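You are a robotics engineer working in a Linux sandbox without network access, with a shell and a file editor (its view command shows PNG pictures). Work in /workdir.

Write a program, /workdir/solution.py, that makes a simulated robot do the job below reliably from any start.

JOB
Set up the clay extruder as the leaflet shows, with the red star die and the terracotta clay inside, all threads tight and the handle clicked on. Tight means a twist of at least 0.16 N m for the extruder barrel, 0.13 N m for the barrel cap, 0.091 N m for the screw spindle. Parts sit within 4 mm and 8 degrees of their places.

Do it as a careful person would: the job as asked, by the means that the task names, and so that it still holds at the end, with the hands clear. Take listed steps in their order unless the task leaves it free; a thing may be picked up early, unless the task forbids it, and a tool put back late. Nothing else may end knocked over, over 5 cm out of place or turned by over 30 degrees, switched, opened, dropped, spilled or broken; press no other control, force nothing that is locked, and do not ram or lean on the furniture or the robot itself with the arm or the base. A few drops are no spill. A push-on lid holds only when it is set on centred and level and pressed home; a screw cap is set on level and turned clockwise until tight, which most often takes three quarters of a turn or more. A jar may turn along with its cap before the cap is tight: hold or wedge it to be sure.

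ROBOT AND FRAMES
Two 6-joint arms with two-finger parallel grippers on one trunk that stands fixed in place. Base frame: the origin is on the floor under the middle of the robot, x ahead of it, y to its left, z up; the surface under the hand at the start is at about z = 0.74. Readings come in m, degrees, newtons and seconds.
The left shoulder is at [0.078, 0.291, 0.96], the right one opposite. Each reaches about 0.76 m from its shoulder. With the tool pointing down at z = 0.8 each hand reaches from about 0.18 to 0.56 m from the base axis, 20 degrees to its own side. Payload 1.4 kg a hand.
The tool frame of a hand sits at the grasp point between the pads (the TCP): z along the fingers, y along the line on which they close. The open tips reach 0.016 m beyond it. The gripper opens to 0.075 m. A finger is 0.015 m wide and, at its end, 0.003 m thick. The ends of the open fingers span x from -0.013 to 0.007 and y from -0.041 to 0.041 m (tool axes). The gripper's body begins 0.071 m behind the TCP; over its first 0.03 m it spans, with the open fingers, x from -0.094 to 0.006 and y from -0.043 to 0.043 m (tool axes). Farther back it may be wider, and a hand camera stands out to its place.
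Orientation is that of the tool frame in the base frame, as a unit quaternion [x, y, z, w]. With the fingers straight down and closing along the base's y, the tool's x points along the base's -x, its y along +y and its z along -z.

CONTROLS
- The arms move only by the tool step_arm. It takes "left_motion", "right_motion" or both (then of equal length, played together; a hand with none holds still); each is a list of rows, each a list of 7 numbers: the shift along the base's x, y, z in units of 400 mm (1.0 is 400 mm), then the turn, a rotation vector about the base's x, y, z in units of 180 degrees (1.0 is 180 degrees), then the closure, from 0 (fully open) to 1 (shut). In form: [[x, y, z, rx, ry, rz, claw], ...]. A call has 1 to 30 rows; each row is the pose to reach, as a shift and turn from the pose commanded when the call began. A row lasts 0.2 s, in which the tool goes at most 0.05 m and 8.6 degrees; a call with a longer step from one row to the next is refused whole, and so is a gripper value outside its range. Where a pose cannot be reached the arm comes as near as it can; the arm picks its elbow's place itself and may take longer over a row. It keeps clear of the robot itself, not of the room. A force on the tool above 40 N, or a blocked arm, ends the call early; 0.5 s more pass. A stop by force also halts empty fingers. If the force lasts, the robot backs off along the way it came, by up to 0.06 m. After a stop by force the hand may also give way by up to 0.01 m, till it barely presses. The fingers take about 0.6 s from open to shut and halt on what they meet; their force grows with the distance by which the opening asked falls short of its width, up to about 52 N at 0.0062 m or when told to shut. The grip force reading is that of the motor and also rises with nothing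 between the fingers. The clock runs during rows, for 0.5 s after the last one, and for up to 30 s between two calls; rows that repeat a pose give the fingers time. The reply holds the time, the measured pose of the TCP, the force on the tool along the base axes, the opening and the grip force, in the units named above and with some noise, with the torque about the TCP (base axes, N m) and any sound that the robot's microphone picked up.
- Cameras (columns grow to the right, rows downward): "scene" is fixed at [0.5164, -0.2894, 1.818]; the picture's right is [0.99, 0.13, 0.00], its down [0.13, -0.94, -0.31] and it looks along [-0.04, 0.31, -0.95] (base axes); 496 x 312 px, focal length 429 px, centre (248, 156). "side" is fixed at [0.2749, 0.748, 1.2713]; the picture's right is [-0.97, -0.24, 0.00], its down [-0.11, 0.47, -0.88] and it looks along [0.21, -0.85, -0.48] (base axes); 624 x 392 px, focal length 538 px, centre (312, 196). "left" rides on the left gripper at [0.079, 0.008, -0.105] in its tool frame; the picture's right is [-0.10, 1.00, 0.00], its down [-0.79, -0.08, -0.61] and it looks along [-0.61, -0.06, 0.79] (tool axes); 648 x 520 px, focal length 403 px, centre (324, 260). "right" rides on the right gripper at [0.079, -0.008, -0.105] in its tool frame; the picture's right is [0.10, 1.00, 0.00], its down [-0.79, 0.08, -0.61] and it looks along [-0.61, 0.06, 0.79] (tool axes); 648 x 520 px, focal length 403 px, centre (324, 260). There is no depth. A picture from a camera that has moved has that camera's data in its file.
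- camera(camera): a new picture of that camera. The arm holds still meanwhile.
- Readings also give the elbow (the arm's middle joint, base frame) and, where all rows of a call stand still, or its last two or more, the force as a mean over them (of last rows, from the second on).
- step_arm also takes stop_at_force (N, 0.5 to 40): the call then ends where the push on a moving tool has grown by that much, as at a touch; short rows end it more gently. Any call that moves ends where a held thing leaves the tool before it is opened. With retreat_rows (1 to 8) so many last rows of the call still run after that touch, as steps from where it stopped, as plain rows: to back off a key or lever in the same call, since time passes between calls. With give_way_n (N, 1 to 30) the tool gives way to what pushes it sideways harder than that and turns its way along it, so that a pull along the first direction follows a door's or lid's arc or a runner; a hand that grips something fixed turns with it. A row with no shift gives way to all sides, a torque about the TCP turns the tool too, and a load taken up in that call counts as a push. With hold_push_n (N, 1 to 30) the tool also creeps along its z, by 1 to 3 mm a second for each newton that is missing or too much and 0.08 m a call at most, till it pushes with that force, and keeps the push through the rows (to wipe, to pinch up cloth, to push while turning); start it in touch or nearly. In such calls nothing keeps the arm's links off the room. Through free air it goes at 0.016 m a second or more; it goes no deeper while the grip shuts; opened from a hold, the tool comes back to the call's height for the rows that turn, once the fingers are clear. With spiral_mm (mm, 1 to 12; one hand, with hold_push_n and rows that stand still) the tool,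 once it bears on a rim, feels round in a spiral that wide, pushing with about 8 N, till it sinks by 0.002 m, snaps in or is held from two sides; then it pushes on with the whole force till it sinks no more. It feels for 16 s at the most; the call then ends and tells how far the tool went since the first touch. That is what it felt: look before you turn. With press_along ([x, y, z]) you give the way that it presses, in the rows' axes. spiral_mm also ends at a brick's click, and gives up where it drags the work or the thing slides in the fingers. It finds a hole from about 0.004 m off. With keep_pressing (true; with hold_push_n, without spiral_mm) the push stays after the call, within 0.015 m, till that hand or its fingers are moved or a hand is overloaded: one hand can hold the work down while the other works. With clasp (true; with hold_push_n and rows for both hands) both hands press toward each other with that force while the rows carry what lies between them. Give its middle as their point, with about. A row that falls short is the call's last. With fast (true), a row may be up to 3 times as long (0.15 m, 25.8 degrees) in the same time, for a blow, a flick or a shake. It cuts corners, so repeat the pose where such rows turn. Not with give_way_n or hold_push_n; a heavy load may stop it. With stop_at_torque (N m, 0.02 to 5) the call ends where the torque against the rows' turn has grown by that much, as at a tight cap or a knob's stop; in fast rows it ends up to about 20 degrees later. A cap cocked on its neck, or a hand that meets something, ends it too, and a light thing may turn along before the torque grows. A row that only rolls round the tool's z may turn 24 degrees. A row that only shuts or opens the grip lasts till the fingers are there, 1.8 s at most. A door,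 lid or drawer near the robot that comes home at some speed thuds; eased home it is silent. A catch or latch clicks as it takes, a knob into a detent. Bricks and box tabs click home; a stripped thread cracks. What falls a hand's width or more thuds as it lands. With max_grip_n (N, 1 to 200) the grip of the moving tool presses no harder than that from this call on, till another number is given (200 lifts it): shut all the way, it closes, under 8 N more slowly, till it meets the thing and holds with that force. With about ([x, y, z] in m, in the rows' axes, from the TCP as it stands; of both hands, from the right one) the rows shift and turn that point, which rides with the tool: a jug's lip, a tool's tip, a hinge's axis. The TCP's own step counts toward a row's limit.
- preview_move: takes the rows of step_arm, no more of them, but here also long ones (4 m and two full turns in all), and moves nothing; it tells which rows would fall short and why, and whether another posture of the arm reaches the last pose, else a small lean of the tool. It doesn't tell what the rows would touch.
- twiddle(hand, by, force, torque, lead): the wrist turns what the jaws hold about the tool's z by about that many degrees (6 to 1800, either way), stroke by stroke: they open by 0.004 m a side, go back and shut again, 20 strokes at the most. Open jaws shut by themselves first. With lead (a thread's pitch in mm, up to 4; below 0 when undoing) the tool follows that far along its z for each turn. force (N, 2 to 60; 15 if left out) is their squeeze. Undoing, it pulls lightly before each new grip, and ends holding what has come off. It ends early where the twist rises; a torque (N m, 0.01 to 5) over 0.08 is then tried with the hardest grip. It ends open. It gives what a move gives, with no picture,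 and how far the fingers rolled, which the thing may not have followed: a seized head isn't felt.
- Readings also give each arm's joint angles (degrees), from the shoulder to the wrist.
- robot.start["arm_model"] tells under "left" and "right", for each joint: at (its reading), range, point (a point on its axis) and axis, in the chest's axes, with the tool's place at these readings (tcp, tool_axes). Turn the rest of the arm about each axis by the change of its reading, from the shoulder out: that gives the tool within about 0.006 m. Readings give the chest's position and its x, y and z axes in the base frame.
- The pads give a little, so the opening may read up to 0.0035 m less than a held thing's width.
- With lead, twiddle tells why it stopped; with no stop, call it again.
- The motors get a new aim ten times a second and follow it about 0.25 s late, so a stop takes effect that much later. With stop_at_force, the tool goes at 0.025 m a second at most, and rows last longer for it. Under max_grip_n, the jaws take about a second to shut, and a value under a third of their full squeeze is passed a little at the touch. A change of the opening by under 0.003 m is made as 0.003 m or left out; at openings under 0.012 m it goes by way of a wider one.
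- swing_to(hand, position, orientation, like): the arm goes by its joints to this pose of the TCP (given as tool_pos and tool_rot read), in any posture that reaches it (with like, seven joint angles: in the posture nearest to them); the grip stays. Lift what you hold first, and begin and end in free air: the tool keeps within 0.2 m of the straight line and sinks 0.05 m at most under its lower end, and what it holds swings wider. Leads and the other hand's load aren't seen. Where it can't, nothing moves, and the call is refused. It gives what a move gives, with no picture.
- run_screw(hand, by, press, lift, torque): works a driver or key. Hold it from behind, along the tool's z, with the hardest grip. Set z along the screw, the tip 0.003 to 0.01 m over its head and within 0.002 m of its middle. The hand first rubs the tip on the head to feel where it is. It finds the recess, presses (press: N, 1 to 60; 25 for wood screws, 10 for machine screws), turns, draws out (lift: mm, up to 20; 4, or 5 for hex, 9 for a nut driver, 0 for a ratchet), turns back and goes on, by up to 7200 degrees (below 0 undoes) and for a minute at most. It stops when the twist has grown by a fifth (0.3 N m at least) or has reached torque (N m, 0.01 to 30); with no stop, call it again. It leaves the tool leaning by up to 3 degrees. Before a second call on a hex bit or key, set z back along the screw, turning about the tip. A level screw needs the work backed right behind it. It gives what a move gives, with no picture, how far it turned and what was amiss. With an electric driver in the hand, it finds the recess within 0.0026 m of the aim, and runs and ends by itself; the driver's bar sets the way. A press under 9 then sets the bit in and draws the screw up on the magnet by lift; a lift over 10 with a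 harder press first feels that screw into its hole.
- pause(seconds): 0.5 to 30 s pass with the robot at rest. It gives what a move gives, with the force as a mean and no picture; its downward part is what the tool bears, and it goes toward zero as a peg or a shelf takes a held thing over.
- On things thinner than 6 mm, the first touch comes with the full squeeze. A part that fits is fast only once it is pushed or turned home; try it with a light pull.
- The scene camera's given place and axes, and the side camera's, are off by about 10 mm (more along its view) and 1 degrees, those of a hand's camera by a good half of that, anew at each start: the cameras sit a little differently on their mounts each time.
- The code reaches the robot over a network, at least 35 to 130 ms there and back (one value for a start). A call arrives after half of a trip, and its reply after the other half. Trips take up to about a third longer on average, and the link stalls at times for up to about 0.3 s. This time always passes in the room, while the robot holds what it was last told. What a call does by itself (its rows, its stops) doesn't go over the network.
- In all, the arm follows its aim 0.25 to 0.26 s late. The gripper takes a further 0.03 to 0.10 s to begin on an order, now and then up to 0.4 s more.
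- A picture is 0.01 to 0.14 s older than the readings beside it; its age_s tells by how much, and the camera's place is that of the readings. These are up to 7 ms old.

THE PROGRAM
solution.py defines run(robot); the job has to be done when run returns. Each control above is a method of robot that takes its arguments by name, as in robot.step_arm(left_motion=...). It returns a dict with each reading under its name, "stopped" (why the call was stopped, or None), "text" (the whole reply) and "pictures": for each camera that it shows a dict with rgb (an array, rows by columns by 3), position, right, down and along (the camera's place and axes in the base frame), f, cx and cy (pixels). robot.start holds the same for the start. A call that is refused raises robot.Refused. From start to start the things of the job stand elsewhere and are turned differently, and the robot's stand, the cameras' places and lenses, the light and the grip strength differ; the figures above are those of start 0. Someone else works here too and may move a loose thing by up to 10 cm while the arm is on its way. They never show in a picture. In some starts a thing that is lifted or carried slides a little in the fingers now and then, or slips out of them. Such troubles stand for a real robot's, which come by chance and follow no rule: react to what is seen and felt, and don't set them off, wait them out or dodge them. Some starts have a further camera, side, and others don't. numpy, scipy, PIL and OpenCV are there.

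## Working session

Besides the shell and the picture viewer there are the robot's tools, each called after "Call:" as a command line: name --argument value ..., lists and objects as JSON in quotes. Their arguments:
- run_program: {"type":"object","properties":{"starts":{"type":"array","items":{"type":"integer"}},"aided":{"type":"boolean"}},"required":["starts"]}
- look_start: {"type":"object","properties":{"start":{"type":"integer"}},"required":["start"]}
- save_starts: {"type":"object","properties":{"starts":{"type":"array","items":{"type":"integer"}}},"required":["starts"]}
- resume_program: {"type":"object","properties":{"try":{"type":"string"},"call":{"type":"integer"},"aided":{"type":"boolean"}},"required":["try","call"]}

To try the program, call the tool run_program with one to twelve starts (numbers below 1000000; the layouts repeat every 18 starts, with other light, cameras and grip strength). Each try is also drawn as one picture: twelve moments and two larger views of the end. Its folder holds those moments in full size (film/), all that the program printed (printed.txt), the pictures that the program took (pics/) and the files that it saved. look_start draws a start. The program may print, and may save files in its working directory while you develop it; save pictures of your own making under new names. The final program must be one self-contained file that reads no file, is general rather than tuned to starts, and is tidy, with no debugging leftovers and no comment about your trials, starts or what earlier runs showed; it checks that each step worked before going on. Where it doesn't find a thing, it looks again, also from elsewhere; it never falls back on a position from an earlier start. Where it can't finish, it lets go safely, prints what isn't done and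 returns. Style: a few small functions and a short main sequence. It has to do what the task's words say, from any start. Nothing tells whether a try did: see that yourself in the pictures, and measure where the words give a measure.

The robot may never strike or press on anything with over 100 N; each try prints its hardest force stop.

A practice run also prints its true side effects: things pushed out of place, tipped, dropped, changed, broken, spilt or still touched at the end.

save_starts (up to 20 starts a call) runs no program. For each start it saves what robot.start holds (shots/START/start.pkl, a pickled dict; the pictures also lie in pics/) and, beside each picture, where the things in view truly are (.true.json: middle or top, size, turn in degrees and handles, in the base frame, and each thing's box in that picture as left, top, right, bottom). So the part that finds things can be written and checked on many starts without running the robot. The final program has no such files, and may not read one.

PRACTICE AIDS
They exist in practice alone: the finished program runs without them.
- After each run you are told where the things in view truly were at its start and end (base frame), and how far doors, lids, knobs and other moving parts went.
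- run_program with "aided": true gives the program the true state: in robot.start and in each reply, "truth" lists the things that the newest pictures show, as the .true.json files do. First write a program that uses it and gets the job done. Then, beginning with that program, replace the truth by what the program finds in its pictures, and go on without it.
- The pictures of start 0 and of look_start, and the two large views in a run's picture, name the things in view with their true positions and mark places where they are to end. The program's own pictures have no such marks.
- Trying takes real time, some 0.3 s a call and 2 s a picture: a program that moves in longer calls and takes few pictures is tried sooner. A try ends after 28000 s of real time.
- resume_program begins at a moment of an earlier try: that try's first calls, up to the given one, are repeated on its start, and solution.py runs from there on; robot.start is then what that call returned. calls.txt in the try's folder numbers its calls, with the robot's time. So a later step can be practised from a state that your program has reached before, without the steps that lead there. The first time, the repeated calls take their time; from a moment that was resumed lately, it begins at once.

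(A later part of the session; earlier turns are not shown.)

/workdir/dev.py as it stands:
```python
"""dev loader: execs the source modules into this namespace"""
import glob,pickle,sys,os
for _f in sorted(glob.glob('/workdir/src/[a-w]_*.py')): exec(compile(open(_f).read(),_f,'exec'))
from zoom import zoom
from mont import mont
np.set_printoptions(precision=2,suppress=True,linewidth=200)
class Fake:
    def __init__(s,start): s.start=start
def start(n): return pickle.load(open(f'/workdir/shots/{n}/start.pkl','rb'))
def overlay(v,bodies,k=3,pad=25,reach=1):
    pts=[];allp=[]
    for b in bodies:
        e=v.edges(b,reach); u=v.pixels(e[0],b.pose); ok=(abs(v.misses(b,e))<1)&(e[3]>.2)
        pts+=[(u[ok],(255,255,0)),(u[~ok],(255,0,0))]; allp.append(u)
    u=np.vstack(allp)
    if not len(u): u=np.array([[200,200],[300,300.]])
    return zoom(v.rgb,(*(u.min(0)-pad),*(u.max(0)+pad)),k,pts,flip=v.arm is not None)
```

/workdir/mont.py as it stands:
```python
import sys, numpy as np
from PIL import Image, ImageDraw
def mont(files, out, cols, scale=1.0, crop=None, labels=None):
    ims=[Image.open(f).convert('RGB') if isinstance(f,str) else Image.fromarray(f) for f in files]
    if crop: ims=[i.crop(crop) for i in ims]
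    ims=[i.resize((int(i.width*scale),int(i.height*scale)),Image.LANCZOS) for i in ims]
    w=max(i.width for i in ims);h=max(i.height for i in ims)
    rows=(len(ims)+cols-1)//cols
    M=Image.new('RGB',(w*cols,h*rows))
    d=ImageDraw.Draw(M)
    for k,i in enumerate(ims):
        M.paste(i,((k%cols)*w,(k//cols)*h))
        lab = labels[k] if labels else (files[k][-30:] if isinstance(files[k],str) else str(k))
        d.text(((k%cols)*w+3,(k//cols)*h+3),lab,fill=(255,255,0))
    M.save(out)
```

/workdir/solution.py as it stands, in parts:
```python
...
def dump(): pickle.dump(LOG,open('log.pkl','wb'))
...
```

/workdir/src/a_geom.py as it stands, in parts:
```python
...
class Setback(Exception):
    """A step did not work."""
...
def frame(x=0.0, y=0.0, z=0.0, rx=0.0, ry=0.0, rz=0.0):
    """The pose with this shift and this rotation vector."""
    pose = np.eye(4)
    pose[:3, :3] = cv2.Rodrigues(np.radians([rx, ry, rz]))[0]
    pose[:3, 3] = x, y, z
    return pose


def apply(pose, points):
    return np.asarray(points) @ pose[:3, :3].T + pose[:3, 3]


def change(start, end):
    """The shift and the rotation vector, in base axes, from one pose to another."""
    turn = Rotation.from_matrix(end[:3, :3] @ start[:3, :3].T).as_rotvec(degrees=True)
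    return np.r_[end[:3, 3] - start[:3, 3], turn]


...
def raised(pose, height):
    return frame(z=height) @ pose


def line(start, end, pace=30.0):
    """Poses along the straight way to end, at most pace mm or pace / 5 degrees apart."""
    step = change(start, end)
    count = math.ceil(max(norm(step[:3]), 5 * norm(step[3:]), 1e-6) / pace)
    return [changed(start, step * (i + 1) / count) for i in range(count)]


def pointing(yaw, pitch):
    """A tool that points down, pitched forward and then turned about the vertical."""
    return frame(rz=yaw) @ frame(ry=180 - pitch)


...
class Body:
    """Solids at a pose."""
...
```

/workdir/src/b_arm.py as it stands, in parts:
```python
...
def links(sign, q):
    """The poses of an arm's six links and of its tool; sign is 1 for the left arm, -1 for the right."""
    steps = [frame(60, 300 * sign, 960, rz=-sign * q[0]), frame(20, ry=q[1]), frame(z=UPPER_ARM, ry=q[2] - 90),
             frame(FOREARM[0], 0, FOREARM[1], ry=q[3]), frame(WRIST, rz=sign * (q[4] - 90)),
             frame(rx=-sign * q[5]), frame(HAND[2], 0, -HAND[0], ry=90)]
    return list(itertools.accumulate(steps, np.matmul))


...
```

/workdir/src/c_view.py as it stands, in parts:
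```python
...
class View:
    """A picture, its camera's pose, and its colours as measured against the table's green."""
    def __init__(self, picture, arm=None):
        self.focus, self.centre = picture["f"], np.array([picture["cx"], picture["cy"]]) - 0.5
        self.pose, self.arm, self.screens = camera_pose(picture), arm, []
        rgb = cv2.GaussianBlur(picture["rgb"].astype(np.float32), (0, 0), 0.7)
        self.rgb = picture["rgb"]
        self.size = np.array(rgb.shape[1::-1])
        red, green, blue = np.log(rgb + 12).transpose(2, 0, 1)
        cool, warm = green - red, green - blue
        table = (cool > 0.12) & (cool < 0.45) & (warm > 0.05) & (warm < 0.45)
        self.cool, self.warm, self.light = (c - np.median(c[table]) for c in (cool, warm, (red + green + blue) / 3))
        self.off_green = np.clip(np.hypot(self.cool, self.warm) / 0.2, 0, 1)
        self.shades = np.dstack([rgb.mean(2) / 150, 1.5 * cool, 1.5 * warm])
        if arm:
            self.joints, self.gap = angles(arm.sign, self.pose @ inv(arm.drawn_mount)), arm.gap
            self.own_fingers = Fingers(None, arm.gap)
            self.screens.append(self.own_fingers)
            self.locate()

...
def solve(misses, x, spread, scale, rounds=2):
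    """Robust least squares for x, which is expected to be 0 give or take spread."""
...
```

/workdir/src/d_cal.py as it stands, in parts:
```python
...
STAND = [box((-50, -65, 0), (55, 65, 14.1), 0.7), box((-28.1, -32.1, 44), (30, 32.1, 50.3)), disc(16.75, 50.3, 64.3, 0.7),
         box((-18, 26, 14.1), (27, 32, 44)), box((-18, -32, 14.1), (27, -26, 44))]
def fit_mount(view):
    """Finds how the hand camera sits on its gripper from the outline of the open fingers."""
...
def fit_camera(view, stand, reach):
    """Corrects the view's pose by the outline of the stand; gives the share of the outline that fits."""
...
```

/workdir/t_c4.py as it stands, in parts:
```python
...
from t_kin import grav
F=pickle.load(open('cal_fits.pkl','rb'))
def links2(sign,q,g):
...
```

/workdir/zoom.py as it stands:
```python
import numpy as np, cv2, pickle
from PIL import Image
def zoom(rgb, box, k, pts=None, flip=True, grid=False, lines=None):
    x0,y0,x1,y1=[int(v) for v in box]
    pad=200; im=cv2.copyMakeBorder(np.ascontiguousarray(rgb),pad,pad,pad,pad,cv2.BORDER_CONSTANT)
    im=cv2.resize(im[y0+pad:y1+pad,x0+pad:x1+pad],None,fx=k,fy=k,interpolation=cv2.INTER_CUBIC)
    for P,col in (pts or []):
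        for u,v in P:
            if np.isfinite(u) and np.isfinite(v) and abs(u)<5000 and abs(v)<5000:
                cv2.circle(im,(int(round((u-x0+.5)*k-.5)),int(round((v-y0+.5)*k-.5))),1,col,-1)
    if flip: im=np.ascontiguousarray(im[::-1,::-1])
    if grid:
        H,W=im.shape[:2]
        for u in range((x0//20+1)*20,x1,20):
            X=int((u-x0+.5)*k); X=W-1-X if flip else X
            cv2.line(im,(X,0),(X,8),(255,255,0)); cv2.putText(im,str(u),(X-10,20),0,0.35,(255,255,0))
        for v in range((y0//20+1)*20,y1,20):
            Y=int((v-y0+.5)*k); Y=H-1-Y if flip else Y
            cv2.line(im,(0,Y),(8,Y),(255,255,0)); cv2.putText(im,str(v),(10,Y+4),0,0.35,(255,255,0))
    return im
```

```bash
cd /workdir && cat > t_c5.py <<'E'
from dev import *
F=pickle.load(open('cal_fits.pkl','rb'))
def links2(sign,q,g):
    steps = [frame(60, 300 * sign, 960, rz=-sign * q[0]), frame(20, ry=q[1]), frame(z=UPPER_ARM, ry=q[2] - 90),
             frame(FOREARM[0], 0, FOREARM[1], ry=q[3]), frame(WRIST, rz=sign * (q[4] - 90)),
             frame(rx=-sign * q[5]), frame(HAND[2], 0, -HAND[0], ry=90)]
    T=np.eye(4)
    for s,d in zip(steps,g.reshape(7,3)): s[:3,3]+=d; T=T@s
    return T
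rng=np.random.default_rng(0)
for st in (0,2,9):
  for h in('left','right'):
    G=[o for o in F if o['st']==st and o['h']==h]; sg=1 if h=='left' else -1
    Q=np.array([o['q'] for o in G]); dQ=np.sign(np.diff(Q,axis=0,prepend=Q[:1])); ok=np.array([o['share']>.79 for o in G]); ok[0]=False
    E=np.array([change(links(sg,q)[-1],frame(*o['c'],740)@o['M']@inv(o['mount'])) for o,q in zip(G,Q)])[ok]
    print(st,h,'tcp err mean',E.mean(0),'sd',E.std(0))
    def res(x,m):
        dq=x[:6]-dQ*[.13,.06,0,0,.07,.08]
        return np.array([change(np.eye(4),inv(frame(*o['c'],740))@links2(sg,q,x[12:])@frame(*x[6:12])@o['mount']@inv(o['M'])) for o,q,k in zip(G,Q+dq,m) if k])
    for sl in (4,):
        sp=np.array([2]*6+[.7]*3+[.3]*3+[sl]*18+[.01]*3)
        fit=lambda m:solve(lambda x:(res(x,m)/[.3,.3,.3,.1,.1,.1]).ravel(),np.zeros(33),sp,3,4)
        x=fit(ok); print('   ',res(x,ok).std(0),x[:6],x[12:30].round(1))
        if h=='left':
            cv=[]
            for k in range(3):
                m=np.zeros(len(G),bool); m[rng.choice(np.nonzero(ok)[0],8,replace=False)]=True; cv.append(res(fit(m),ok&~m))
            print('    cv',np.sqrt((np.vstack(cv)**2).mean(0)))
E
python3 t_c5.py
```

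```text
0 left tcp err mean [-1.44  2.04 -2.57 -0.72  1.05 -0.81] sd [0.63 1.26 1.44 0.21 0.45 0.21]
    [0.37 0.39 0.35 0.07 0.04 0.11] [-0.36  0.08  0.18  0.12 -1.54 -0.8 ] [ 0.9  3.4 -1.6 -2.6  0.3 -1.6 -0.1  0.3  0.2  0.4  0.3  0.  -0.1  0.3  1.2 -0.8 -2.5  1.2]
    cv [0.59 0.49 0.5  0.08 0.05 0.13]
0 right tcp err mean [-4.1   5.44  1.62  2.84 -1.15 -1.88] sd [1.13 0.91 1.95 0.44 0.19 0.16]
    [0.13 0.34 0.28 0.05 0.09 0.06] [-0.67  0.11 -0.39 -2.33 -0.66  1.73] [-6.   1.6 -2.1 -1.6  0.5 -2.1  0.4  0.5 -2.3 -3.3  0.5 -2.6 -3.6  0.5  0.6 -1.9  2.   0.6]
2 left tcp err mean [-0.54 -0.42  0.7   0.22 -1.95 -0.58] sd [1.2  1.09 1.5  0.16 0.15 0.15]
    [0.29 0.34 0.22 0.12 0.07 0.11] [-0.04 -0.08  0.48 -1.95  0.2  -0.76] [-2.3 -0.3  0.9 -1.  -0.1  0.9 -0.5 -0.1  0.1 -1.7 -0.1 -2.7  1.2 -0.1  0.  -2.  -0.9  0. ]
    cv [0.48 0.47 0.45 0.17 0.06 0.11]
2 right tcp err mean [  6.37  -7.4  -12.97  -4.05   0.11   0.66] sd [1.51 0.95 1.34 0.41 0.27 0.25]
    [0.93 0.63 0.35 0.04 0.06 0.22] [-0.29  1.03  0.29  1.91  1.92 -2.24] [-0.2 -7.4  0.3  2.9  0.4  0.3  0.6  0.4  2.8  5.7  0.4  2.9 -1.3  0.4  1.   2.7  3.3  1. ]
9 left tcp err mean [ 0.97  1.32 -3.08  4.35 -0.16 -2.39] sd [0.53 1.85 1.34 0.43 0.23 0.41]
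    [0.16 0.31 0.3  0.08 0.13 0.14] [ 0.47  0.25  0.09  1.23  3.37 -2.97] [-0.3 -4.1 -1.7 -0.7 -0.2 -1.7  0.1 -0.2  1.3  3.  -0.2  1.8 -3.4 -0.2  0.8  2.3 -1.8  0.8]
    cv [0.3  0.46 0.56 0.1  0.14 0.2 ]
9 right tcp err mean [  1.72 -12.4  -12.26  -1.43   4.13  -1.66] sd [2.6  1.83 1.46 0.24 0.56 0.24]
    [0.37 0.29 0.28 0.07 0.1  0.11] [-0.89  1.87 -0.05  2.33 -0.62  1.27] [ 4.6 -4.7  2.7 -1.6 -1.4  2.7  1.7 -1.4  2.5  5.4 -1.4  3.5 -5.  -1.4 -1.6  4.3  7.2 -1.6]
```

```bash
cd /workdir && df -h . | tail -1 && cat > src/b_arm.py <<'E'
# ---------------------------------------------------------------- arms

JOINT_LOW = np.array([-148, -88, 28, -88, 2, -118.0])
JOINT_HIGH = np.array([173, 118, 175, 88, 178, 118.0])
FRICTION = np.array([0.33, 1.4, 0.88, 1.15, 0.88, 0.57])   # by which a moving motor trails its aim
SAG = np.array([0, -0.2, -0.2, -0.05, 0, 0])
BACKLASH = np.array([0.13, 0.06, 0, 0, 0.07, 0.08])        # by which a moving link trails its motor
UPPER_ARM, FOREARM, WRIST, HAND = 264.0, (245.0, 60.0), 74.0, (44.0, 0.0, 166.3)
OPEN = 75.0


def links(sign, q, errors=np.zeros((6, 3))):
    """The poses of an arm's six links and of its tool; sign is 1 for the left arm, -1 for the right."""
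    places = errors + [(60, 300 * sign, 960), (20, 0, 0), (0, 0, UPPER_ARM), (FOREARM[0], 0, FOREARM[1]),
                       (WRIST, 0, 0), (0, 0, 0)]
    turns = [(0, 0, -sign * q[0]), (0, q[1], 0), (0, q[2] - 90, 0), (0, q[3], 0),
             (0, 0, sign * (q[4] - 90)), (-sign * q[5], 0, 0)]
    steps = [frame(*place, *turn) for place, turn in zip(places, turns)] + [frame(HAND[2], 0, -HAND[0], ry=90)]
    return list(itertools.accumulate(steps, np.matmul))


def angles(sign, pose):
    """The joint angles for a tool pose. Out of reach, the elbow comes out below its range."""
    x, y, z = apply(pose, np.negative(HAND)) - (60, 300 * sign, 960)
    azimuth = math.degrees(math.atan2(y, x))
    tool = frame(rz=-azimuth)[:3, :3] @ pose[:3, :3]
    pitch = (math.degrees(math.atan2(-tool[2, 2], tool[0, 2])) + 90) % 360 - 90
    side = math.degrees(math.asin(max(-1, min(1, tool[1, 2]))))
    out = math.hypot(x, y) - 20 - WRIST * math.cos(math.radians(pitch))
    up = z + WRIST * math.sin(math.radians(pitch))
    lower = math.hypot(*FOREARM)
    span = min(max(math.hypot(out, up), 50), UPPER_ARM + lower - 0.01)
    lean = math.acos((UPPER_ARM**2 + span**2 - lower**2) / (2 * UPPER_ARM * span))
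    bend = math.acos((UPPER_ARM**2 + lower**2 - span**2) / (2 * UPPER_ARM * lower))
    shoulder = math.degrees(math.atan2(out, up) - lean)
    elbow = 180 - math.degrees(bend - math.atan2(FOREARM[1], FOREARM[0]))
    rest = (frame(ry=pitch) @ frame(rz=side) @ frame(ry=90))[:3, :3].T @ tool
    roll = math.degrees(math.atan2(rest[1, 0], rest[0, 0]))
    return np.array([-sign * azimuth, shoulder, elbow, pitch + 90 - shoulder - elbow, 90 + sign * side, -sign * roll])


def slack(q):
    """By how many degrees the joint angles stay inside their ranges."""
    return min((q - JOINT_LOW).min(), (JOINT_HIGH - q).min())


def camera_pose(picture):
    u, _, vt = np.linalg.svd(np.transpose([picture["right"], picture["down"], picture["along"]]))
    pose = frame(*np.multiply(picture["position"], 1000))
    pose[:3, :3] = u @ vt
    return pose


class Arm:
    """An arm that moves in true coordinates: its calibration and its friction are allowed for."""

    def __init__(self, robot, side):
        self.robot, self.side, self.sign = robot, side, 1 if side == "left" else -1
        self.zero, self.errors, self.lash = np.zeros(6), np.zeros((6, 3)), np.zeros(6)
        self.joints = np.delete(robot.start[side + "_joint angles"], 2)
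        self.take(robot.start)
        self.aim, self.claw = self.joints.copy(), 0.0
        self.drawn_mount = inv(links(self.sign, self.joints)[-1]) @ camera_pose(robot.start["pictures"][side])
        self.mount = self.drawn_mount

    def take(self, reply, passed=()):
        """Takes in the readings after the motors have passed through those joint angles."""
        read = frame(*np.multiply(reply[self.side + "_tool_pos"], 1000))
        read[:3, :3] = Rotation.from_quat(reply[self.side + "_tool_rot"]).as_matrix()
        for q in [*passed, angles(self.sign, read)]:
            self.lash = np.clip(self.lash + self.joints - q, -BACKLASH, BACKLASH)
            self.joints = q
        self.gap, self.reply = 1000 * reply[self.side + "_finger_gap"], reply

    def tool_at(self, joints):
        return links(self.sign, joints + self.zero, self.errors)[-1]

    @property
    def pose(self):
        return self.tool_at(self.joints + self.lash)

    def joints_for(self, pose):
        wanted = pose
        for _ in range(3):
            q = angles(self.sign, wanted) - self.zero
            if q[2] < 20:
                break
            wanted = wanted @ inv(self.tool_at(q)) @ pose
        return q

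    def send(self, aims, **options):
        """Plays one row for each set of aimed joint angles."""
        start = links(self.sign, self.aim)[-1]
        rows = [[*(change(start, links(self.sign, q)[-1]) / [400, 400, 400, 180, 180, 180]).tolist(), self.claw]
                for q in aims]
        reply = self.robot.step_arm(**{self.side + "_motion": rows}, **options)
        self.aim = np.array(aims[-1])
        return reply

    def follow(self, way, rest=1, **options):
        """Takes the links through these joint angles, aiming ahead by friction; False if stopped."""
        aims, last, run = [], self.joints + self.lash, np.zeros(6)
        lead = self.aim - last
        for q in way:
            step = q - last
            run = np.where((step * run >= 0) | (abs(step) < 0.1), run + step, step)
            wanted = np.where(abs(run) > 0.1, np.sign(run) * (FRICTION + BACKLASH) + SAG, lead)
            if abs(wanted - lead).max() > 0.5:
                aims.append(last + wanted)
            aims.append(q + wanted)
            last, lead = q, wanted
        aims += aims[-1:] * rest
        for i in range(0, len(aims), 30):
            reply = self.send(aims[i:i + 30], **options)
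            if reply["stopped"]:
                self.take(reply)
                self.aim = self.joints.copy()
                return False
        self.take(reply, way[:-1])
        trail = np.clip(self.aim - self.joints, SAG - 1.4 * FRICTION, SAG + 1.4 * FRICTION)
        self.aim = self.joints + np.where(abs(run) > 2.5 * FRICTION, np.sign(run) * FRICTION + SAG, trail)
        return True

    def straight(self, *poses, pace=30.0):
        return [self.joints_for(pose) for a, b in zip((self.pose,) + poses, poses) for pose in line(a, b, pace)]

    def sweep(self, *stops):
        """The way through these joint angles, in steps that a row can hold."""
        way = []
        for a, b in zip((self.joints,) + stops, stops):
            poses = [self.tool_at(q) for q in np.linspace(a, b, 9)]
            steps = [change(u, v) for u, v in zip(poses, poses[1:])]
            count = math.ceil(8 * max(max(norm(s[:3]) / 42, norm(s[3:]) / 7.5, 1e-6) for s in steps))
            way += list(np.linspace(a, b, count + 1)[1:])
        return way

    def play(self, way, **options):
        if not self.follow(way, **options):
            raise Setback(f"the {self.side} arm was stopped: {self.reply['stopped']}")

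    def move(self, *poses, pace=30.0, **options):
        self.play(self.straight(*poses, pace=pace), **options)

    def settle(self, pose, point=(0, 0, 0), sideways=1.0, height=1.5, tries=6):
        """Moves to the pose and corrects until the tool's point is where the pose puts it."""
        for _ in range(tries):
            miss = apply(pose, point) - apply(self.pose, point)
            if norm(miss[:2]) < sideways and abs(miss[2]) < height and norm(change(self.pose, pose)[3:]) < 1.2:
                break
            self.move(pose)

    def grip(self, gap, force=200):
        """Opens to gap; 0 shuts the fingers with that force."""
        self.claw = float(1 - gap / OPEN)
        self.take(self.send([self.aim] * 3, max_grip_n=force))

    def look(self):
        return View(self.robot.camera(camera=self.side)["pictures"][self.side], self)

    def eye_on(self, target, yaw, pitch, distance, aside=14.0):
        """The tool pose from which the camera sees target at that distance, clear of the fingertips."""
        pose = pointing(yaw, pitch)
        seen = apply(self.mount @ frame(rx=aside), (0, 0, distance))
        return frame(*(np.array(target) - apply(pose, seen))) @ pose

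    def bearing(self, point):
        return math.degrees(math.atan2(point[1] - 300 * self.sign, point[0] - 60))


E
sed -i 's/self.joints, self.gap = angles(arm.sign, self.pose @ inv(arm.drawn_mount)), arm.gap/self.joints = angles(arm.sign, self.pose @ inv(arm.drawn_mount)) + arm.lash/' src/c_view.py
cat >> src/d_cal.py <<'E'
def calibrate(arm, views, stand, stand_spread):
    """Fits the arm's joint zeros, link errors and camera mount to views whose poses the stand has given."""
    sights = [inv(view.pose) @ stand.pose for view in views]
    mount, place = arm.mount, stand.pose

    def misses(x):
        arm.zero, arm.errors, arm.mount = x[:6], x[6:24].reshape(6, 3), frame(*x[24:30]) @ mount
        stand.pose = place @ frame(x[30], x[31], rz=x[32])
        return np.concatenate([change(stand.pose, arm.tool_at(view.joints) @ arm.mount @ sight) / np.repeat([0.4, 0.12], 3)
                               for view, sight in zip(views, sights)])
    spread = np.array([0.8, 0.8, 0.8, 2.5, 2.5, 2.5] + [3] * 18 + [0.7] * 3 + [0.3] * 3 + list(stand_spread))
    x = solve(misses, solve(misses, np.zeros(33), spread, 100), spread, 3, 3)
    return np.sqrt((misses(x).reshape(-1, 6)[:, :3] ** 2).mean()) * 0.4


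def spread_out(candidates, count):
    """That many of the joint postures, as unlike each other as can be, in an order with short ways."""
    chosen = candidates[:1]
    while len(chosen) < min(count, len(candidates)):
        chosen.append(max(candidates, key=lambda q: min(norm(q - other) for other in chosen)))
    order = [chosen.pop(0)]
    while chosen:
        order.append(chosen.pop(int(np.argmin([norm(q - order[-1]) for q in chosen]))))
    return order


def learn_arm(arm, stand, stand_spread):
    """Looks at the stand from several sides and calibrates the arm by it; gives the views."""
    middle = apply(stand.pose, (0, 0, 25))
    poses = [arm.eye_on(middle, arm.bearing(middle) + yaw, pitch, distance)
             for yaw in (0, -25, 25, -50, 50) for pitch in (10, -8, 25, 38) for distance in (300, 240, 380)]
    postures = [arm.joints_for(pose) for pose in poses if pose[2, 3] > TABLE + 135]
    views, mount = [], arm.mount
    for q in spread_out([q for q in postures if slack(q) > 8], 9):
        arm.play(arm.sweep(q), rest=3)
        view = arm.look()
        share = fit_camera(view, stand, 30 if views else 70)
        LOG(arm.side, 'stand view', round(share, 2))
        if share > 0.72:
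            views.append(view)
            sights = [inv(stand.pose) @ view.pose for view in views]
            arm.mount = mount
            error = calibrate(arm, views, stand, stand_spread)
            for view, sight in zip(views, sights):
                view.pose = stand.pose @ sight
    if len(views) < 4 or error > 1.5:
        raise Setback(f"the {arm.side} arm could not be calibrated")
    LOG(arm.side, 'calibrated', len(views), round(error, 2), arm.zero, stand.pose[:3, 3])
    return views


E
cat > src/x_dev.py <<'E'
# dev harness
import pickle, traceback, time
np.set_printoptions(precision=2, suppress=True, linewidth=200)
LINES = []
def LOG(*a):
    LINES.append(f"[{REC.n if REC else 0}] " + ' '.join(str(x) for x in a))
    if LOUD: print(LINES[-1])
REC = None; LOUD = False
class Rec:
    def __init__(s, robot):
        s.r = robot; s.start = robot.start; s.Refused = robot.Refused; s.log = [('start', {}, s.strip(robot.start))]; s.n = 0
        s.truth = {t['name']: t for t in robot.start.get('truth') or []}
    def strip(s, r):
        r = dict(r)
        if r.get('pictures'): r['pictures'] = {k: {a: b for a, b in p.items() if a != 'rgb'} for k, p in r['pictures'].items()}
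        return r
    def __getattr__(s, name):
        def call(**k):
            s.n += 1
            try: r = getattr(s.r, name)(**k)
            except s.Refused as e:
                s.log.append((name, k, dict(refused=str(e)))); raise
            s.log.append((name, k, s.strip(r))); s.truth.update({t['name']: t for t in r.get('truth') or []}); return r
        return call
def run(robot):
    global REC
    REC = Rec(robot)
    try: main(REC)
    except Exception: print(traceback.format_exc()[-700:]); LOG(traceback.format_exc())
    finally:
        if not getattr(robot, 'replay', False):
            pickle.dump(REC.log, open('log.pkl', 'wb')); open('lines.txt', 'w').write('\n'.join(LINES) + '\n')
def TRUTH(name):
    return REC.truth.get(name)
E
cat > build.py <<'E'
import glob,sys
src=''.join(open(f).read() for f in sorted(glob.glob('/workdir/src/[a-w]_*.py')))+open('/workdir/src/x_dev.py').read()
for f in sys.argv[1:]: src+='\n'+open(f).read()
compile(src,'solution.py','exec'); open('/workdir/solution.py','w').write(src)
E
cat >> dev.py <<'E'
exec(compile(open('/workdir/src/x_dev.py').read(),'x_dev','exec')); LOUD=True
from PIL import Image
def rundir(n): return sorted(glob.glob(f'/workdir/runs/{n}*'))[-1] if not os.path.isdir(str(n)) else n
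def load(n):
    d=rundir(n); return d,pickle.load(open(d+'/log.pkl','rb'))
def picture(d,log,i,cam=None):
    P=log[i][2]['pictures']; cam=cam or list(P)[0]
    return dict(P[cam],rgb=np.array(Image.open(f'{d}/pics/{i:03d}_{cam}.png').convert('RGB')))
class Done(BaseException): pass
class Replay:
    replay=True
    class Refused(Exception): pass
    def __init__(s,n,until=10**9):
        s.d,s.log=load(n); s.i=0; s.until=until; s.start=s.get(0)
    def get(s,i):
        r=dict(s.log[i][2])
        if 'refused' in r: raise s.Refused(r['refused'])
        if r.get('pictures'): r['pictures']={c:picture(s.d,s.log,i,c) for c in r['pictures']}
        return r
    def __getattr__(s,name):
        def call(**k):
            s.i+=1
            if s.i>=len(s.log) or s.i>s.until: raise Done('end')
            if s.log[s.i][0]!=name: raise Done(f'diverged at {s.i}: {name} vs {s.log[s.i][0]}')
            return s.get(s.i)
        return call
E
cat > e1.py <<'E'
def centre(name): return np.array(TRUTH(name)['centre'])*1000
def setup(robot):
    L,R=Arm(robot,'left'),Arm(robot,'right')
    c=centre('extruder stand'); stand=Body(STAND,frame(c[0]-2.5,c[1],TABLE))
    for a in (L,R):
        assert fit_mount(View(robot.start['pictures'][a.side],a))
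        a.home=a.joints_for(frame(270,400*a.sign,980)@pointing(10*a.sign,0))
    R.play(R.sweep(R.home))
    learn_arm(L,stand,[.01,.01,.01]); L.play(L.sweep(L.home))
    learn_arm(R,stand,[.01,.01,.01]); R.play(R.sweep(R.home))
    return L,R,stand
def main(robot):
    L,R,stand=setup(robot)
    for name in ('star die','terracotta clay roll','brass piston','extruder barrel','barrel cap','screw spindle','tee handle'):
        c=centre(name); a=L if c[1]>0 else R
        P=[a.eye_on(c,a.bearing(c)+yaw,pitch,d,12) for yaw,pitch,d in ((0,0,210),(-40,15,215),(40,15,215),(0,35,250),(-25,30,260),(25,30,260))]
        for p in P:
            q=a.joints_for(p)
            if slack(q)>4 and p[2,3]>TABLE+95:
                a.play(a.sweep(q),rest=3); v=a.look(); LOG('closeup',name,REC.n)
        a.play(a.sweep(a.home))
    rng=np.random.default_rng(0)
    for k in range(8):
        T=raised(stand.pose,rng.uniform(110,190))@frame(*rng.uniform(-10,10,2))@pointing(L.bearing(stand.pose[:3,3])+rng.uniform(-30,30),35)
        L.play(L.sweep(L.joints_for(raised(T,25)))); E=[]
        for i in range(7):
            L.move(T); E.append(change(T,L.pose)[:3].round(1).tolist())
        LOG('settle',E)
E
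python3 build.py e1.py && python3 -c "
import pickle
s=pickle.load(open('shots/2/start.pkl','rb'))
import json
for n in range(18):
    T={t['name']:t for t in json.load(open(f'shots/{n}/pics/000_scene.true.json'))['things']}
    print(n,' '.join(f\"{k[-7:]}:{int(T[k]['centre'][0]*1000)},{int(T[k]['centre'][1]*1000)}\"+(f\"/{int(T[k]['yaw'])}\" if k[-4:] in('rrel','ndle') else '') for k in ('extruder stand','star die','terracotta clay roll','brass piston','extruder barrel','barrel cap','screw spindle','tee handle') if k in T))
"
```

```text
/dev/vda        252G  1.7G   80G   3% /
0 r stand:512,50 tar die:417,231 ay roll:620,171  piston:517,-140  barrel:594,253/-176 rel cap:617,-208 spindle:430,-179/-119  handle:375,129/101
1 r stand:562,50 tar die:502,-171 ay roll:679,133  piston:582,215  barrel:481,344/159 rel cap:516,-96 spindle:680,-121/-149  handle:450,37/65
2 r stand:512,250 tar die:484,381 ay roll:382,273  piston:721,172  barrel:629,367/42 rel cap:679,-62 spindle:447,151/173  handle:447,38/-56
3 r stand:512,150 tar die:448,16 ay roll:639,371  piston:668,-69  barrel:366,218/157 rel cap:593,-54 spindle:544,302/62  handle:395,-67/-132
4 r stand:512,50 tar die:400,62 ay roll:634,176  piston:469,174  barrel:555,219/63 rel cap:373,-211 spindle:609,-45/-29  handle:497,-151/-179
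5 r stand:462,300 tar die:582,206 ay roll:345,219  piston:400,113  barrel:414,429/157 rel cap:373,-5 spindle:337,98/85  handle:635,-3/-29
6 r stand:512,100 tar die:412,103 ay roll:619,-51  piston:664,12  barrel:476,205/-35 rel cap:345,164 spindle:569,246/72  handle:440,-108/-50
7 tar die:506,229 ay roll:693,74  piston:418,-65  barrel:307,204/22 rel cap:491,-119 spindle:681,159/-31  handle:658,-81/18
8 r stand:462,300 tar die:629,277 ay roll:346,474  piston:476,454  barrel:286,316/-114 rel cap:448,73 spindle:588,167/-178  handle:615,101/150
9 r stand:562,100 tar die:456,-44 ay roll:459,288  piston:540,-111  barrel:633,314/-30 rel cap:438,68 spindle:687,167/103  handle:387,-87/127
10 r stand:512,150 tar die:484,40 ay roll:658,133  piston:288,4  barrel:600,449/24 rel cap:654,-4 spindle:333,104/77  handle:403,-116/160
11 r stand:512,150 tar die:355,317 ay roll:559,391  piston:383,-7  barrel:595,278/-57 rel cap:478,40 spindle:375,184/3  handle:494,-176/-37
12 r stand:512,150 tar die:568,277 ay roll:341,234  piston:417,134  barrel:616,379/115 rel cap:425,25 spindle:639,141/87  handle:603,-76/-60
13 r stand:512,150 tar die:365,55 ay roll:602,138  piston:440,257  barrel:368,225/77 rel cap:606,-95 spindle:488,-52/-87  handle:701,127/-66
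14 r stand:512,150 tar die:371,181 ay roll:559,253  piston:653,-34  barrel:606,425/-74 rel cap:336,75 spindle:464,-177/-142  handle:417,82/-70
15 r stand:512,250 tar die:544,413 ay roll:604,492  piston:610,170  barrel:358,285/96 rel cap:403,88 spindle:375,380/23  handle:669,-73/-117
16 r stand:512,50 tar die:347,157 ay roll:548,186  piston:620,-165  barrel:460,372/37 rel cap:686,-133 spindle:359,-2/-130  handle:293,-118/33
17 r stand:512,100 tar die:393,163 ay roll:325,252  piston:390,-22  barrel:623,299/3 rel cap:340,108 spindle:662,97/-25  handle:441,-144/157
```

Call:
run_program --starts '[6,4]' --aided true

```text
start 6: the program ran to its end; ended at 314 s after 170 calls; force stops 0; side effects: none; picture: runs/007_start6/film.png
truly, at the start (base frame, m): star die middle [0.412, 0.103, 0.746], turned 171.0 degrees; terracotta clay roll middle [0.619, -0.051, 0.765], turned 127.0 degrees; brass piston middle [0.664, 0.012, 0.751], turned 144.0 degrees; extruder barrel middle [0.476, 0.205, 0.759], turned -35.0 degrees; barrel cap middle [0.345, 0.164, 0.751], turned 82.0 degrees; screw spindle middle [0.569, 0.246, 0.753], turned 72.0 degrees; tee handle middle [0.44, -0.108, 0.752], turned -50.0 degrees; spindle block middle [0.55, -0.025, 0.755], turned -90.0 degrees; extruder stand middle [0.512, 0.1, 0.773], turned -90.0 degrees; strap die middle [0.475, 0.34, 0.746], turned -70.0 degrees; square die middle [0.475, 0.28, 0.746], turned -70.0 degrees
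truly, at the end (base frame, m): star die middle [0.412, 0.103, 0.746], turned 171.0 degrees; terracotta clay roll middle [0.619, -0.051, 0.765], turned 127.0 degrees; brass piston middle [0.664, 0.012, 0.751], turned 144.0 degrees; extruder barrel middle [0.476, 0.205, 0.759], turned -35.0 degrees; barrel cap middle [0.345, 0.164, 0.751], turned 82.0 degrees; screw spindle middle [0.569, 0.246, 0.753], turned 72.0 degrees; tee handle middle [0.44, -0.108, 0.752], turned -50.0 degrees; extruder stand middle [0.512, 0.1, 0.773], turned -90.0 degrees; spindle block middle [0.55, -0.025, 0.755], turned -90.0 degrees; square die middle [0.475, 0.28, 0.746], turned -70.0 degrees; strap die middle [0.475, 0.34, 0.746], turned -70.0 degrees; extruder leaflet middle [0.801, 0.046, 0.873], turned -90.0 degrees; stamper channel middle [0.48, -0.491, 0.762], turned -86.0 degrees; letter e block middle [0.555, -0.46, 0.754], turned -90.0 degrees; letter a block middle [0.555, -0.52, 0.754], turned 86.0 degrees; stamper cradle middle [0.495, -0.7, 0.755], turned -90.0 degrees

start 4: the program ran to its end; ended at 285 s after 154 calls; force stops 0; side effects: none; picture: runs/007_start4/film.png
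truly, at the start (base frame, m): star die middle [0.4, 0.062, 0.746], turned -131.0 degrees; terracotta clay roll middle [0.634, 0.176, 0.765], turned 84.0 degrees; brass piston middle [0.469, 0.174, 0.751], turned 15.0 degrees; extruder barrel middle [0.555, 0.219, 0.759], turned 63.0 degrees; barrel cap middle [0.373, -0.211, 0.751], turned 73.0 degrees; screw spindle middle [0.609, -0.045, 0.753], turned -29.0 degrees; tee handle middle [0.497, -0.151, 0.752], turned -179.0 degrees; spindle block middle [0.55, -0.075, 0.755], turned -90.0 degrees; strap die middle [0.475, 0.29, 0.746], turned -70.0 degrees; extruder stand middle [0.512, 0.05, 0.773], turned -90.0 degrees; square die middle [0.475, 0.23, 0.746], turned -70.0 degrees; stamper channel middle [0.48, -0.541, 0.762], turned -86.0 degrees; letter e block middle [0.555, -0.51, 0.754], turned -90.0 degrees
truly, at the end (base frame, m): star die middle [0.4, 0.062, 0.746], turned -131.0 degrees; terracotta clay roll middle [0.634, 0.176, 0.765], turned 84.0 degrees; brass piston middle [0.469, 0.174, 0.751], turned 15.0 degrees; extruder barrel middle [0.555, 0.219, 0.759], turned 63.0 degrees; barrel cap middle [0.373, -0.211, 0.751], turned 73.0 degrees; screw spindle middle [0.609, -0.045, 0.753], turned -29.0 degrees; tee handle middle [0.497, -0.151, 0.752], turned -179.0 degrees; extruder stand middle [0.512, 0.05, 0.773], turned -90.0 degrees; spindle block middle [0.55, -0.075, 0.755], turned -90.0 degrees; square die middle [0.475, 0.23, 0.746], turned -70.0 degrees; strap die middle [0.475, 0.29, 0.746], turned -70.0 degrees; extruder leaflet middle [0.804, 0.009, 0.873], turned -98.0 degrees; stamper channel middle [0.48, -0.541, 0.762], turned -86.0 degrees; letter e block middle [0.555, -0.51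, 0.754], turned -90.0 degrees; letter a block middle [0.555, -0.57, 0.754], turned 86.0 degrees
```

```bash
cd /workdir && grep -v closeup runs/007_start6/lines.txt; grep -v -e closeup -e 'stand view' runs/007_start4/lines.txt; ls runs/007_start6/pics | head -12
```

```text
000_left.json
000_left.png
000_right.json
000_right.png
000_scene.json
000_scene.png
000_side.json
000_side.png
004_left.json
004_left.png
007_left.json
007_left.png
grep: runs/007_start6/lines.txt: No such file or directory
grep: runs/007_start4/lines.txt: No such file or directory
```

```bash
cd /workdir && ls runs/007_start6; head -c 600 runs/007_start6/printed.txt; head -12 runs/007_start6/calls.txt | cut -c1-200
```

```text
calls.txt
film
film.png
pics
printed.txt
solution.py
1 8.8 s step_arm
2 13.1 s step_arm
3 13.3 s camera
4 21.0 s step_arm
5 21.1 s camera
6 24.5 s step_arm
7 24.7 s camera
8 28.4 s step_arm
9 28.6 s camera
10 32.3 s step_arm
11 32.4 s camera
12 37.3 s step_arm
```

```bash
cd /workdir && sed -i "s/if not getattr(robot, 'replay', False):/if type(robot).__name__ != 'Replay':/" src/x_dev.py && python3 - <<'E'
s=open('/workdir/dev.py').read()
s=s.replace("""    return dict(P[cam],rgb=np.array(Image.open(f'{d}/pics/{i:03d}_{cam}.png').convert('RGB')))""","""    if i==0: f=f'{d}/pics/000_{cam}.png'
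    else:
        F=sorted((f for f in glob.glob(d+'/pics/*.png') if int(os.path.basename(f).split('_')[0])>0),key=lambda f:int(os.path.basename(f).split('_')[0]))
        f=F[sum(1 for l in log[1:i] if l[2].get('pictures'))]; assert f.endswith(cam+'.png')
    return dict(P[cam],rgb=np.array(Image.open(f).convert('RGB')))""")
open('/workdir/dev.py','w').write(s)
E
python3 build.py e1.py; ls runs/007_start6/pics/*.png | wc -l; grep -c camera runs/007_start6/calls.txt
```

```text
52
48
```

Call:
run_program --starts '[6,4]' --aided true

```text
start 6: the program ran to its end; ended at 297 s after 170 calls; force stops 0; side effects: none; picture: runs/008_start6/film.png
truly, at the start (base frame, m): star die middle [0.412, 0.103, 0.746], turned 171.0 degrees; terracotta clay roll middle [0.619, -0.051, 0.765], turned 127.0 degrees; brass piston middle [0.664, 0.012, 0.751], turned 144.0 degrees; extruder barrel middle [0.476, 0.205, 0.759], turned -35.0 degrees; barrel cap middle [0.345, 0.164, 0.751], turned 82.0 degrees; screw spindle middle [0.569, 0.246, 0.753], turned 72.0 degrees; tee handle middle [0.44, -0.108, 0.752], turned -50.0 degrees; spindle block middle [0.55, -0.025, 0.755], turned -90.0 degrees; extruder stand middle [0.512, 0.1, 0.773], turned -90.0 degrees; strap die middle [0.475, 0.34, 0.746], turned -70.0 degrees; square die middle [0.475, 0.28, 0.746], turned -70.0 degrees
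truly, at the end (base frame, m): star die middle [0.412, 0.103, 0.746], turned 171.0 degrees; terracotta clay roll middle [0.619, -0.051, 0.765], turned 127.0 degrees; brass piston middle [0.664, 0.012, 0.751], turned 144.0 degrees; extruder barrel middle [0.476, 0.205, 0.759], turned -35.0 degrees; barrel cap middle [0.345, 0.164, 0.751], turned 82.0 degrees; screw spindle middle [0.569, 0.246, 0.753], turned 72.0 degrees; tee handle middle [0.44, -0.108, 0.752], turned -50.0 degrees; extruder stand middle [0.512, 0.1, 0.773], turned -90.0 degrees; spindle block middle [0.55, -0.025, 0.755], turned -90.0 degrees; square die middle [0.475, 0.28, 0.746], turned -70.0 degrees; strap die middle [0.475, 0.34, 0.746], turned -70.0 degrees; extruder leaflet middle [0.801, 0.046, 0.873], turned -90.0 degrees; stamper channel middle [0.48, -0.491, 0.762], turned -86.0 degrees; letter e block middle [0.555, -0.46, 0.754], turned -90.0 degrees; letter a block middle [0.555, -0.52, 0.754], turned 86.0 degrees; stamper cradle middle [0.495, -0.7, 0.755], turned -90.0 degrees

start 4: the program ran to its end; ended at 269 s after 154 calls; force stops 0; side effects: none; picture: runs/008_start4/film.png
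truly, at the start (base frame, m): star die middle [0.4, 0.062, 0.746], turned -131.0 degrees; terracotta clay roll middle [0.634, 0.176, 0.765], turned 84.0 degrees; brass piston middle [0.469, 0.174, 0.751], turned 15.0 degrees; extruder barrel middle [0.555, 0.219, 0.759], turned 63.0 degrees; barrel cap middle [0.373, -0.211, 0.751], turned 73.0 degrees; screw spindle middle [0.609, -0.045, 0.753], turned -29.0 degrees; tee handle middle [0.497, -0.151, 0.752], turned -179.0 degrees; spindle block middle [0.55, -0.075, 0.755], turned -90.0 degrees; strap die middle [0.475, 0.29, 0.746], turned -70.0 degrees; extruder stand middle [0.512, 0.05, 0.773], turned -90.0 degrees; square die middle [0.475, 0.23, 0.746], turned -70.0 degrees; stamper channel middle [0.48, -0.541, 0.762], turned -86.0 degrees; letter e block middle [0.555, -0.51, 0.754], turned -90.0 degrees
truly, at the end (base frame, m): star die middle [0.4, 0.062, 0.746], turned -131.0 degrees; terracotta clay roll middle [0.634, 0.176, 0.765], turned 84.0 degrees; brass piston middle [0.469, 0.174, 0.751], turned 15.0 degrees; extruder barrel middle [0.555, 0.219, 0.759], turned 63.0 degrees; barrel cap middle [0.373, -0.211, 0.751], turned 73.0 degrees; screw spindle middle [0.609, -0.045, 0.753], turned -29.0 degrees; tee handle middle [0.497, -0.151, 0.752], turned -179.0 degrees; extruder stand middle [0.512, 0.05, 0.773], turned -90.0 degrees; spindle block middle [0.55, -0.075, 0.755], turned -90.0 degrees; square die middle [0.475, 0.23, 0.746], turned -70.0 degrees; strap die middle [0.475, 0.29, 0.746], turned -70.0 degrees; extruder leaflet middle [0.804, 0.009, 0.873], turned -98.0 degrees; stamper channel middle [0.48, -0.541, 0.762], turned -86.0 degrees; letter e block middle [0.555, -0.51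, 0.754], turned -90.0 degrees; letter a block middle [0.555, -0.57, 0.754], turned 86.0 degrees
```

```bash
cd /workdir && grep -v closeup runs/008_start6/lines.txt; grep -v -e closeup -e 'stand view' runs/008_start4/lines.txt
```

```text
[3] left stand view 0.86
[5] left stand view 0.8
[7] left stand view 0.81
[9] left stand view 0.83
[11] left stand view 0.76
[13] left stand view 0.79
[15] left stand view 0.88
[17] left stand view 0.86
[19] left stand view 0.97
[19] left calibrated 9 0.5 [-0.46  0.11  0.2   1.05 -0.52 -2.59] [509.5 100.  740. ]
[22] right stand view 0.84
[24] right stand view 0.82
[26] right stand view 0.86
[28] right stand view 0.86
[30] right stand view 0.81
[32] right stand view 0.8
[34] right stand view 0.8
[36] right stand view 0.77
[38] right stand view 0.91
[38] right calibrated 9 0.47 [-0.33  0.61 -0.37 -2.13 -0.03  2.1 ] [509.5 100.  740. ]
[114] settle [[3.0, 3.8, 1.9], [3.6, 2.4, 0.4], [1.0, 3.0, -0.9], [2.2, -0.4, 1.5], [3.3, -1.0, 1.8], [1.0, 0.3, 0.6], [0.5, -1.1, 0.9]]
[122] settle [[0.3, -0.8, -3.9], [1.5, -0.9, -4.1], [-0.8, -0.6, -4.8], [-0.6, 1.3, -4.7], [-0.7, 0.3, -4.3], [0.6, -0.1, -3.5], [0.5, 0.9, -2.5]]
[130] settle [[1.0, -0.8, 1.4], [1.4, -0.5, -0.2], [0.5, 0.1, -0.4], [-0.7, -1.2, 0.1], [-0.3, -0.6, 0.0], [0.1, -0.4, 1.0], [1.3, -0.9, 1.5]]
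[138] settle [[-0.8, -0.1, -9.6], [-0.5, -0.4, -10.8], [-0.9, 0.6, -6.8], [-1.0, 0.5, -2.8], [-1.0, 0.1, -2.4], [-0.9, 0.2, -2.2], [-0.9, 0.2, -2.0]]
[146] settle [[0.2, -0.4, -0.4], [-0.9, -1.3, 0.3], [-1.0, -1.0, 0.1], [-0.5, 0.1, -0.0], [-1.0, -1.4, -0.0], [-0.6, -0.1, -0.6], [-0.9, -0.8, -0.5]]
[154] settle [[-0.3, 1.9, -1.4], [1.9, -1.3, 0.8], [1.0, -2.0, 1.2], [0.7, -0.8, 0.9], [1.5, 0.4, 0.7], [0.2, -0.2, -1.4], [0.1, -0.0, -0.6]]
[162] settle [[-3.4, 0.8, -3.5], [1.6, -0.2, -2.0], [-0.0, 0.8, -2.5], [-0.3, 0.2, -2.0], [-0.5, -0.5, -2.0], [0.8, -0.6, -0.2], [1.1, -0.1, 0.8]]
[170] settle [[2.3, -1.8, 4.2], [-1.0, -0.6, -0.6], [-1.3, 1.1, -1.5], [-2.2, 1.0, -1.7], [0.6, -0.9, 0.9], [1.3, 0.1, 1.0], [1.3, 0.2, 0.9]]
[19] left calibrated 9 0.65 [-0.6   0.22 -0.05 -1.31 -0.16  0.41] [509.5  50.  740. ]
[38] right calibrated 9 0.46 [-0.06  0.36  0.01 -1.21 -0.16 -0.16] [509.5  50.  740. ]
[98] settle [[1.2, 2.1, -0.6], [1.9, 1.1, 0.8], [0.3, 2.6, -0.8], [0.9, 1.9, -0.2], [1.2, 0.9, -0.8], [0.9, 0.3, 0.3], [0.6, 1.5, -0.3]]
[106] settle [[1.4, 0.3, 2.9], [-0.2, -0.8, 1.1], [-0.9, -0.4, 0.5], [-0.3, -1.1, 0.3], [-0.2, -1.1, 0.3], [-1.4, -0.6, -1.6], [-1.7, -0.4, -0.7]]
[114] settle [[0.7, -1.5, 1.8], [1.3, 0.1, -1.8], [-1.1, 2.2, -2.0], [0.6, 0.4, 0.7], [1.1, -1.4, 1.4], [-0.3, -0.4, 0.2], [-0.8, -0.2, 0.1]]
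[122] settle [[1.1, -0.4, -7.5], [1.4, -0.9, -7.2], [-2.3, 0.7, -7.2], [-2.0, 0.5, -6.7], [0.6, -0.5, -2.9], [-2.0, 0.9, -3.9], [0.0, 1.7, -2.9]]
[130] settle [[1.3, -0.3, 3.1], [-2.4, 0.2, 0.5], [-0.8, -1.9, 0.5], [-1.7, 0.8, -0.6], [-0.3, -1.2, 0.0], [-1.3, 0.8, -0.7], [0.4, -1.4, 0.3]]
[138] settle [[1.7, 2.0, 0.9], [1.7, -2.7, 1.5], [0.5, -2.1, 0.6], [0.1, -0.3, -0.5], [0.2, 0.1, -0.5], [-1.8, -0.2, -2.5], [-1.8, 1.3, -2.0]]
[146] settle [[0.6, 0.4, 3.9], [0.2, -0.9, 0.8], [-1.8, -1.0, 0.1], [0.3, 0.1, 1.1], [-1.2, 0.3, 0.4], [1.5, -1.8, 2.8], [-0.1, -1.2, 2.1]]
[154] settle [[0.3, -0.1, 5.0], [1.7, 1.6, 5.0], [0.3, 0.3, 4.7], [2.2, 1.0, 5.6], [-0.2, 0.4, 3.7], [-1.0, -0.5, 3.3], [-0.1, -0.1, 2.7]]
```

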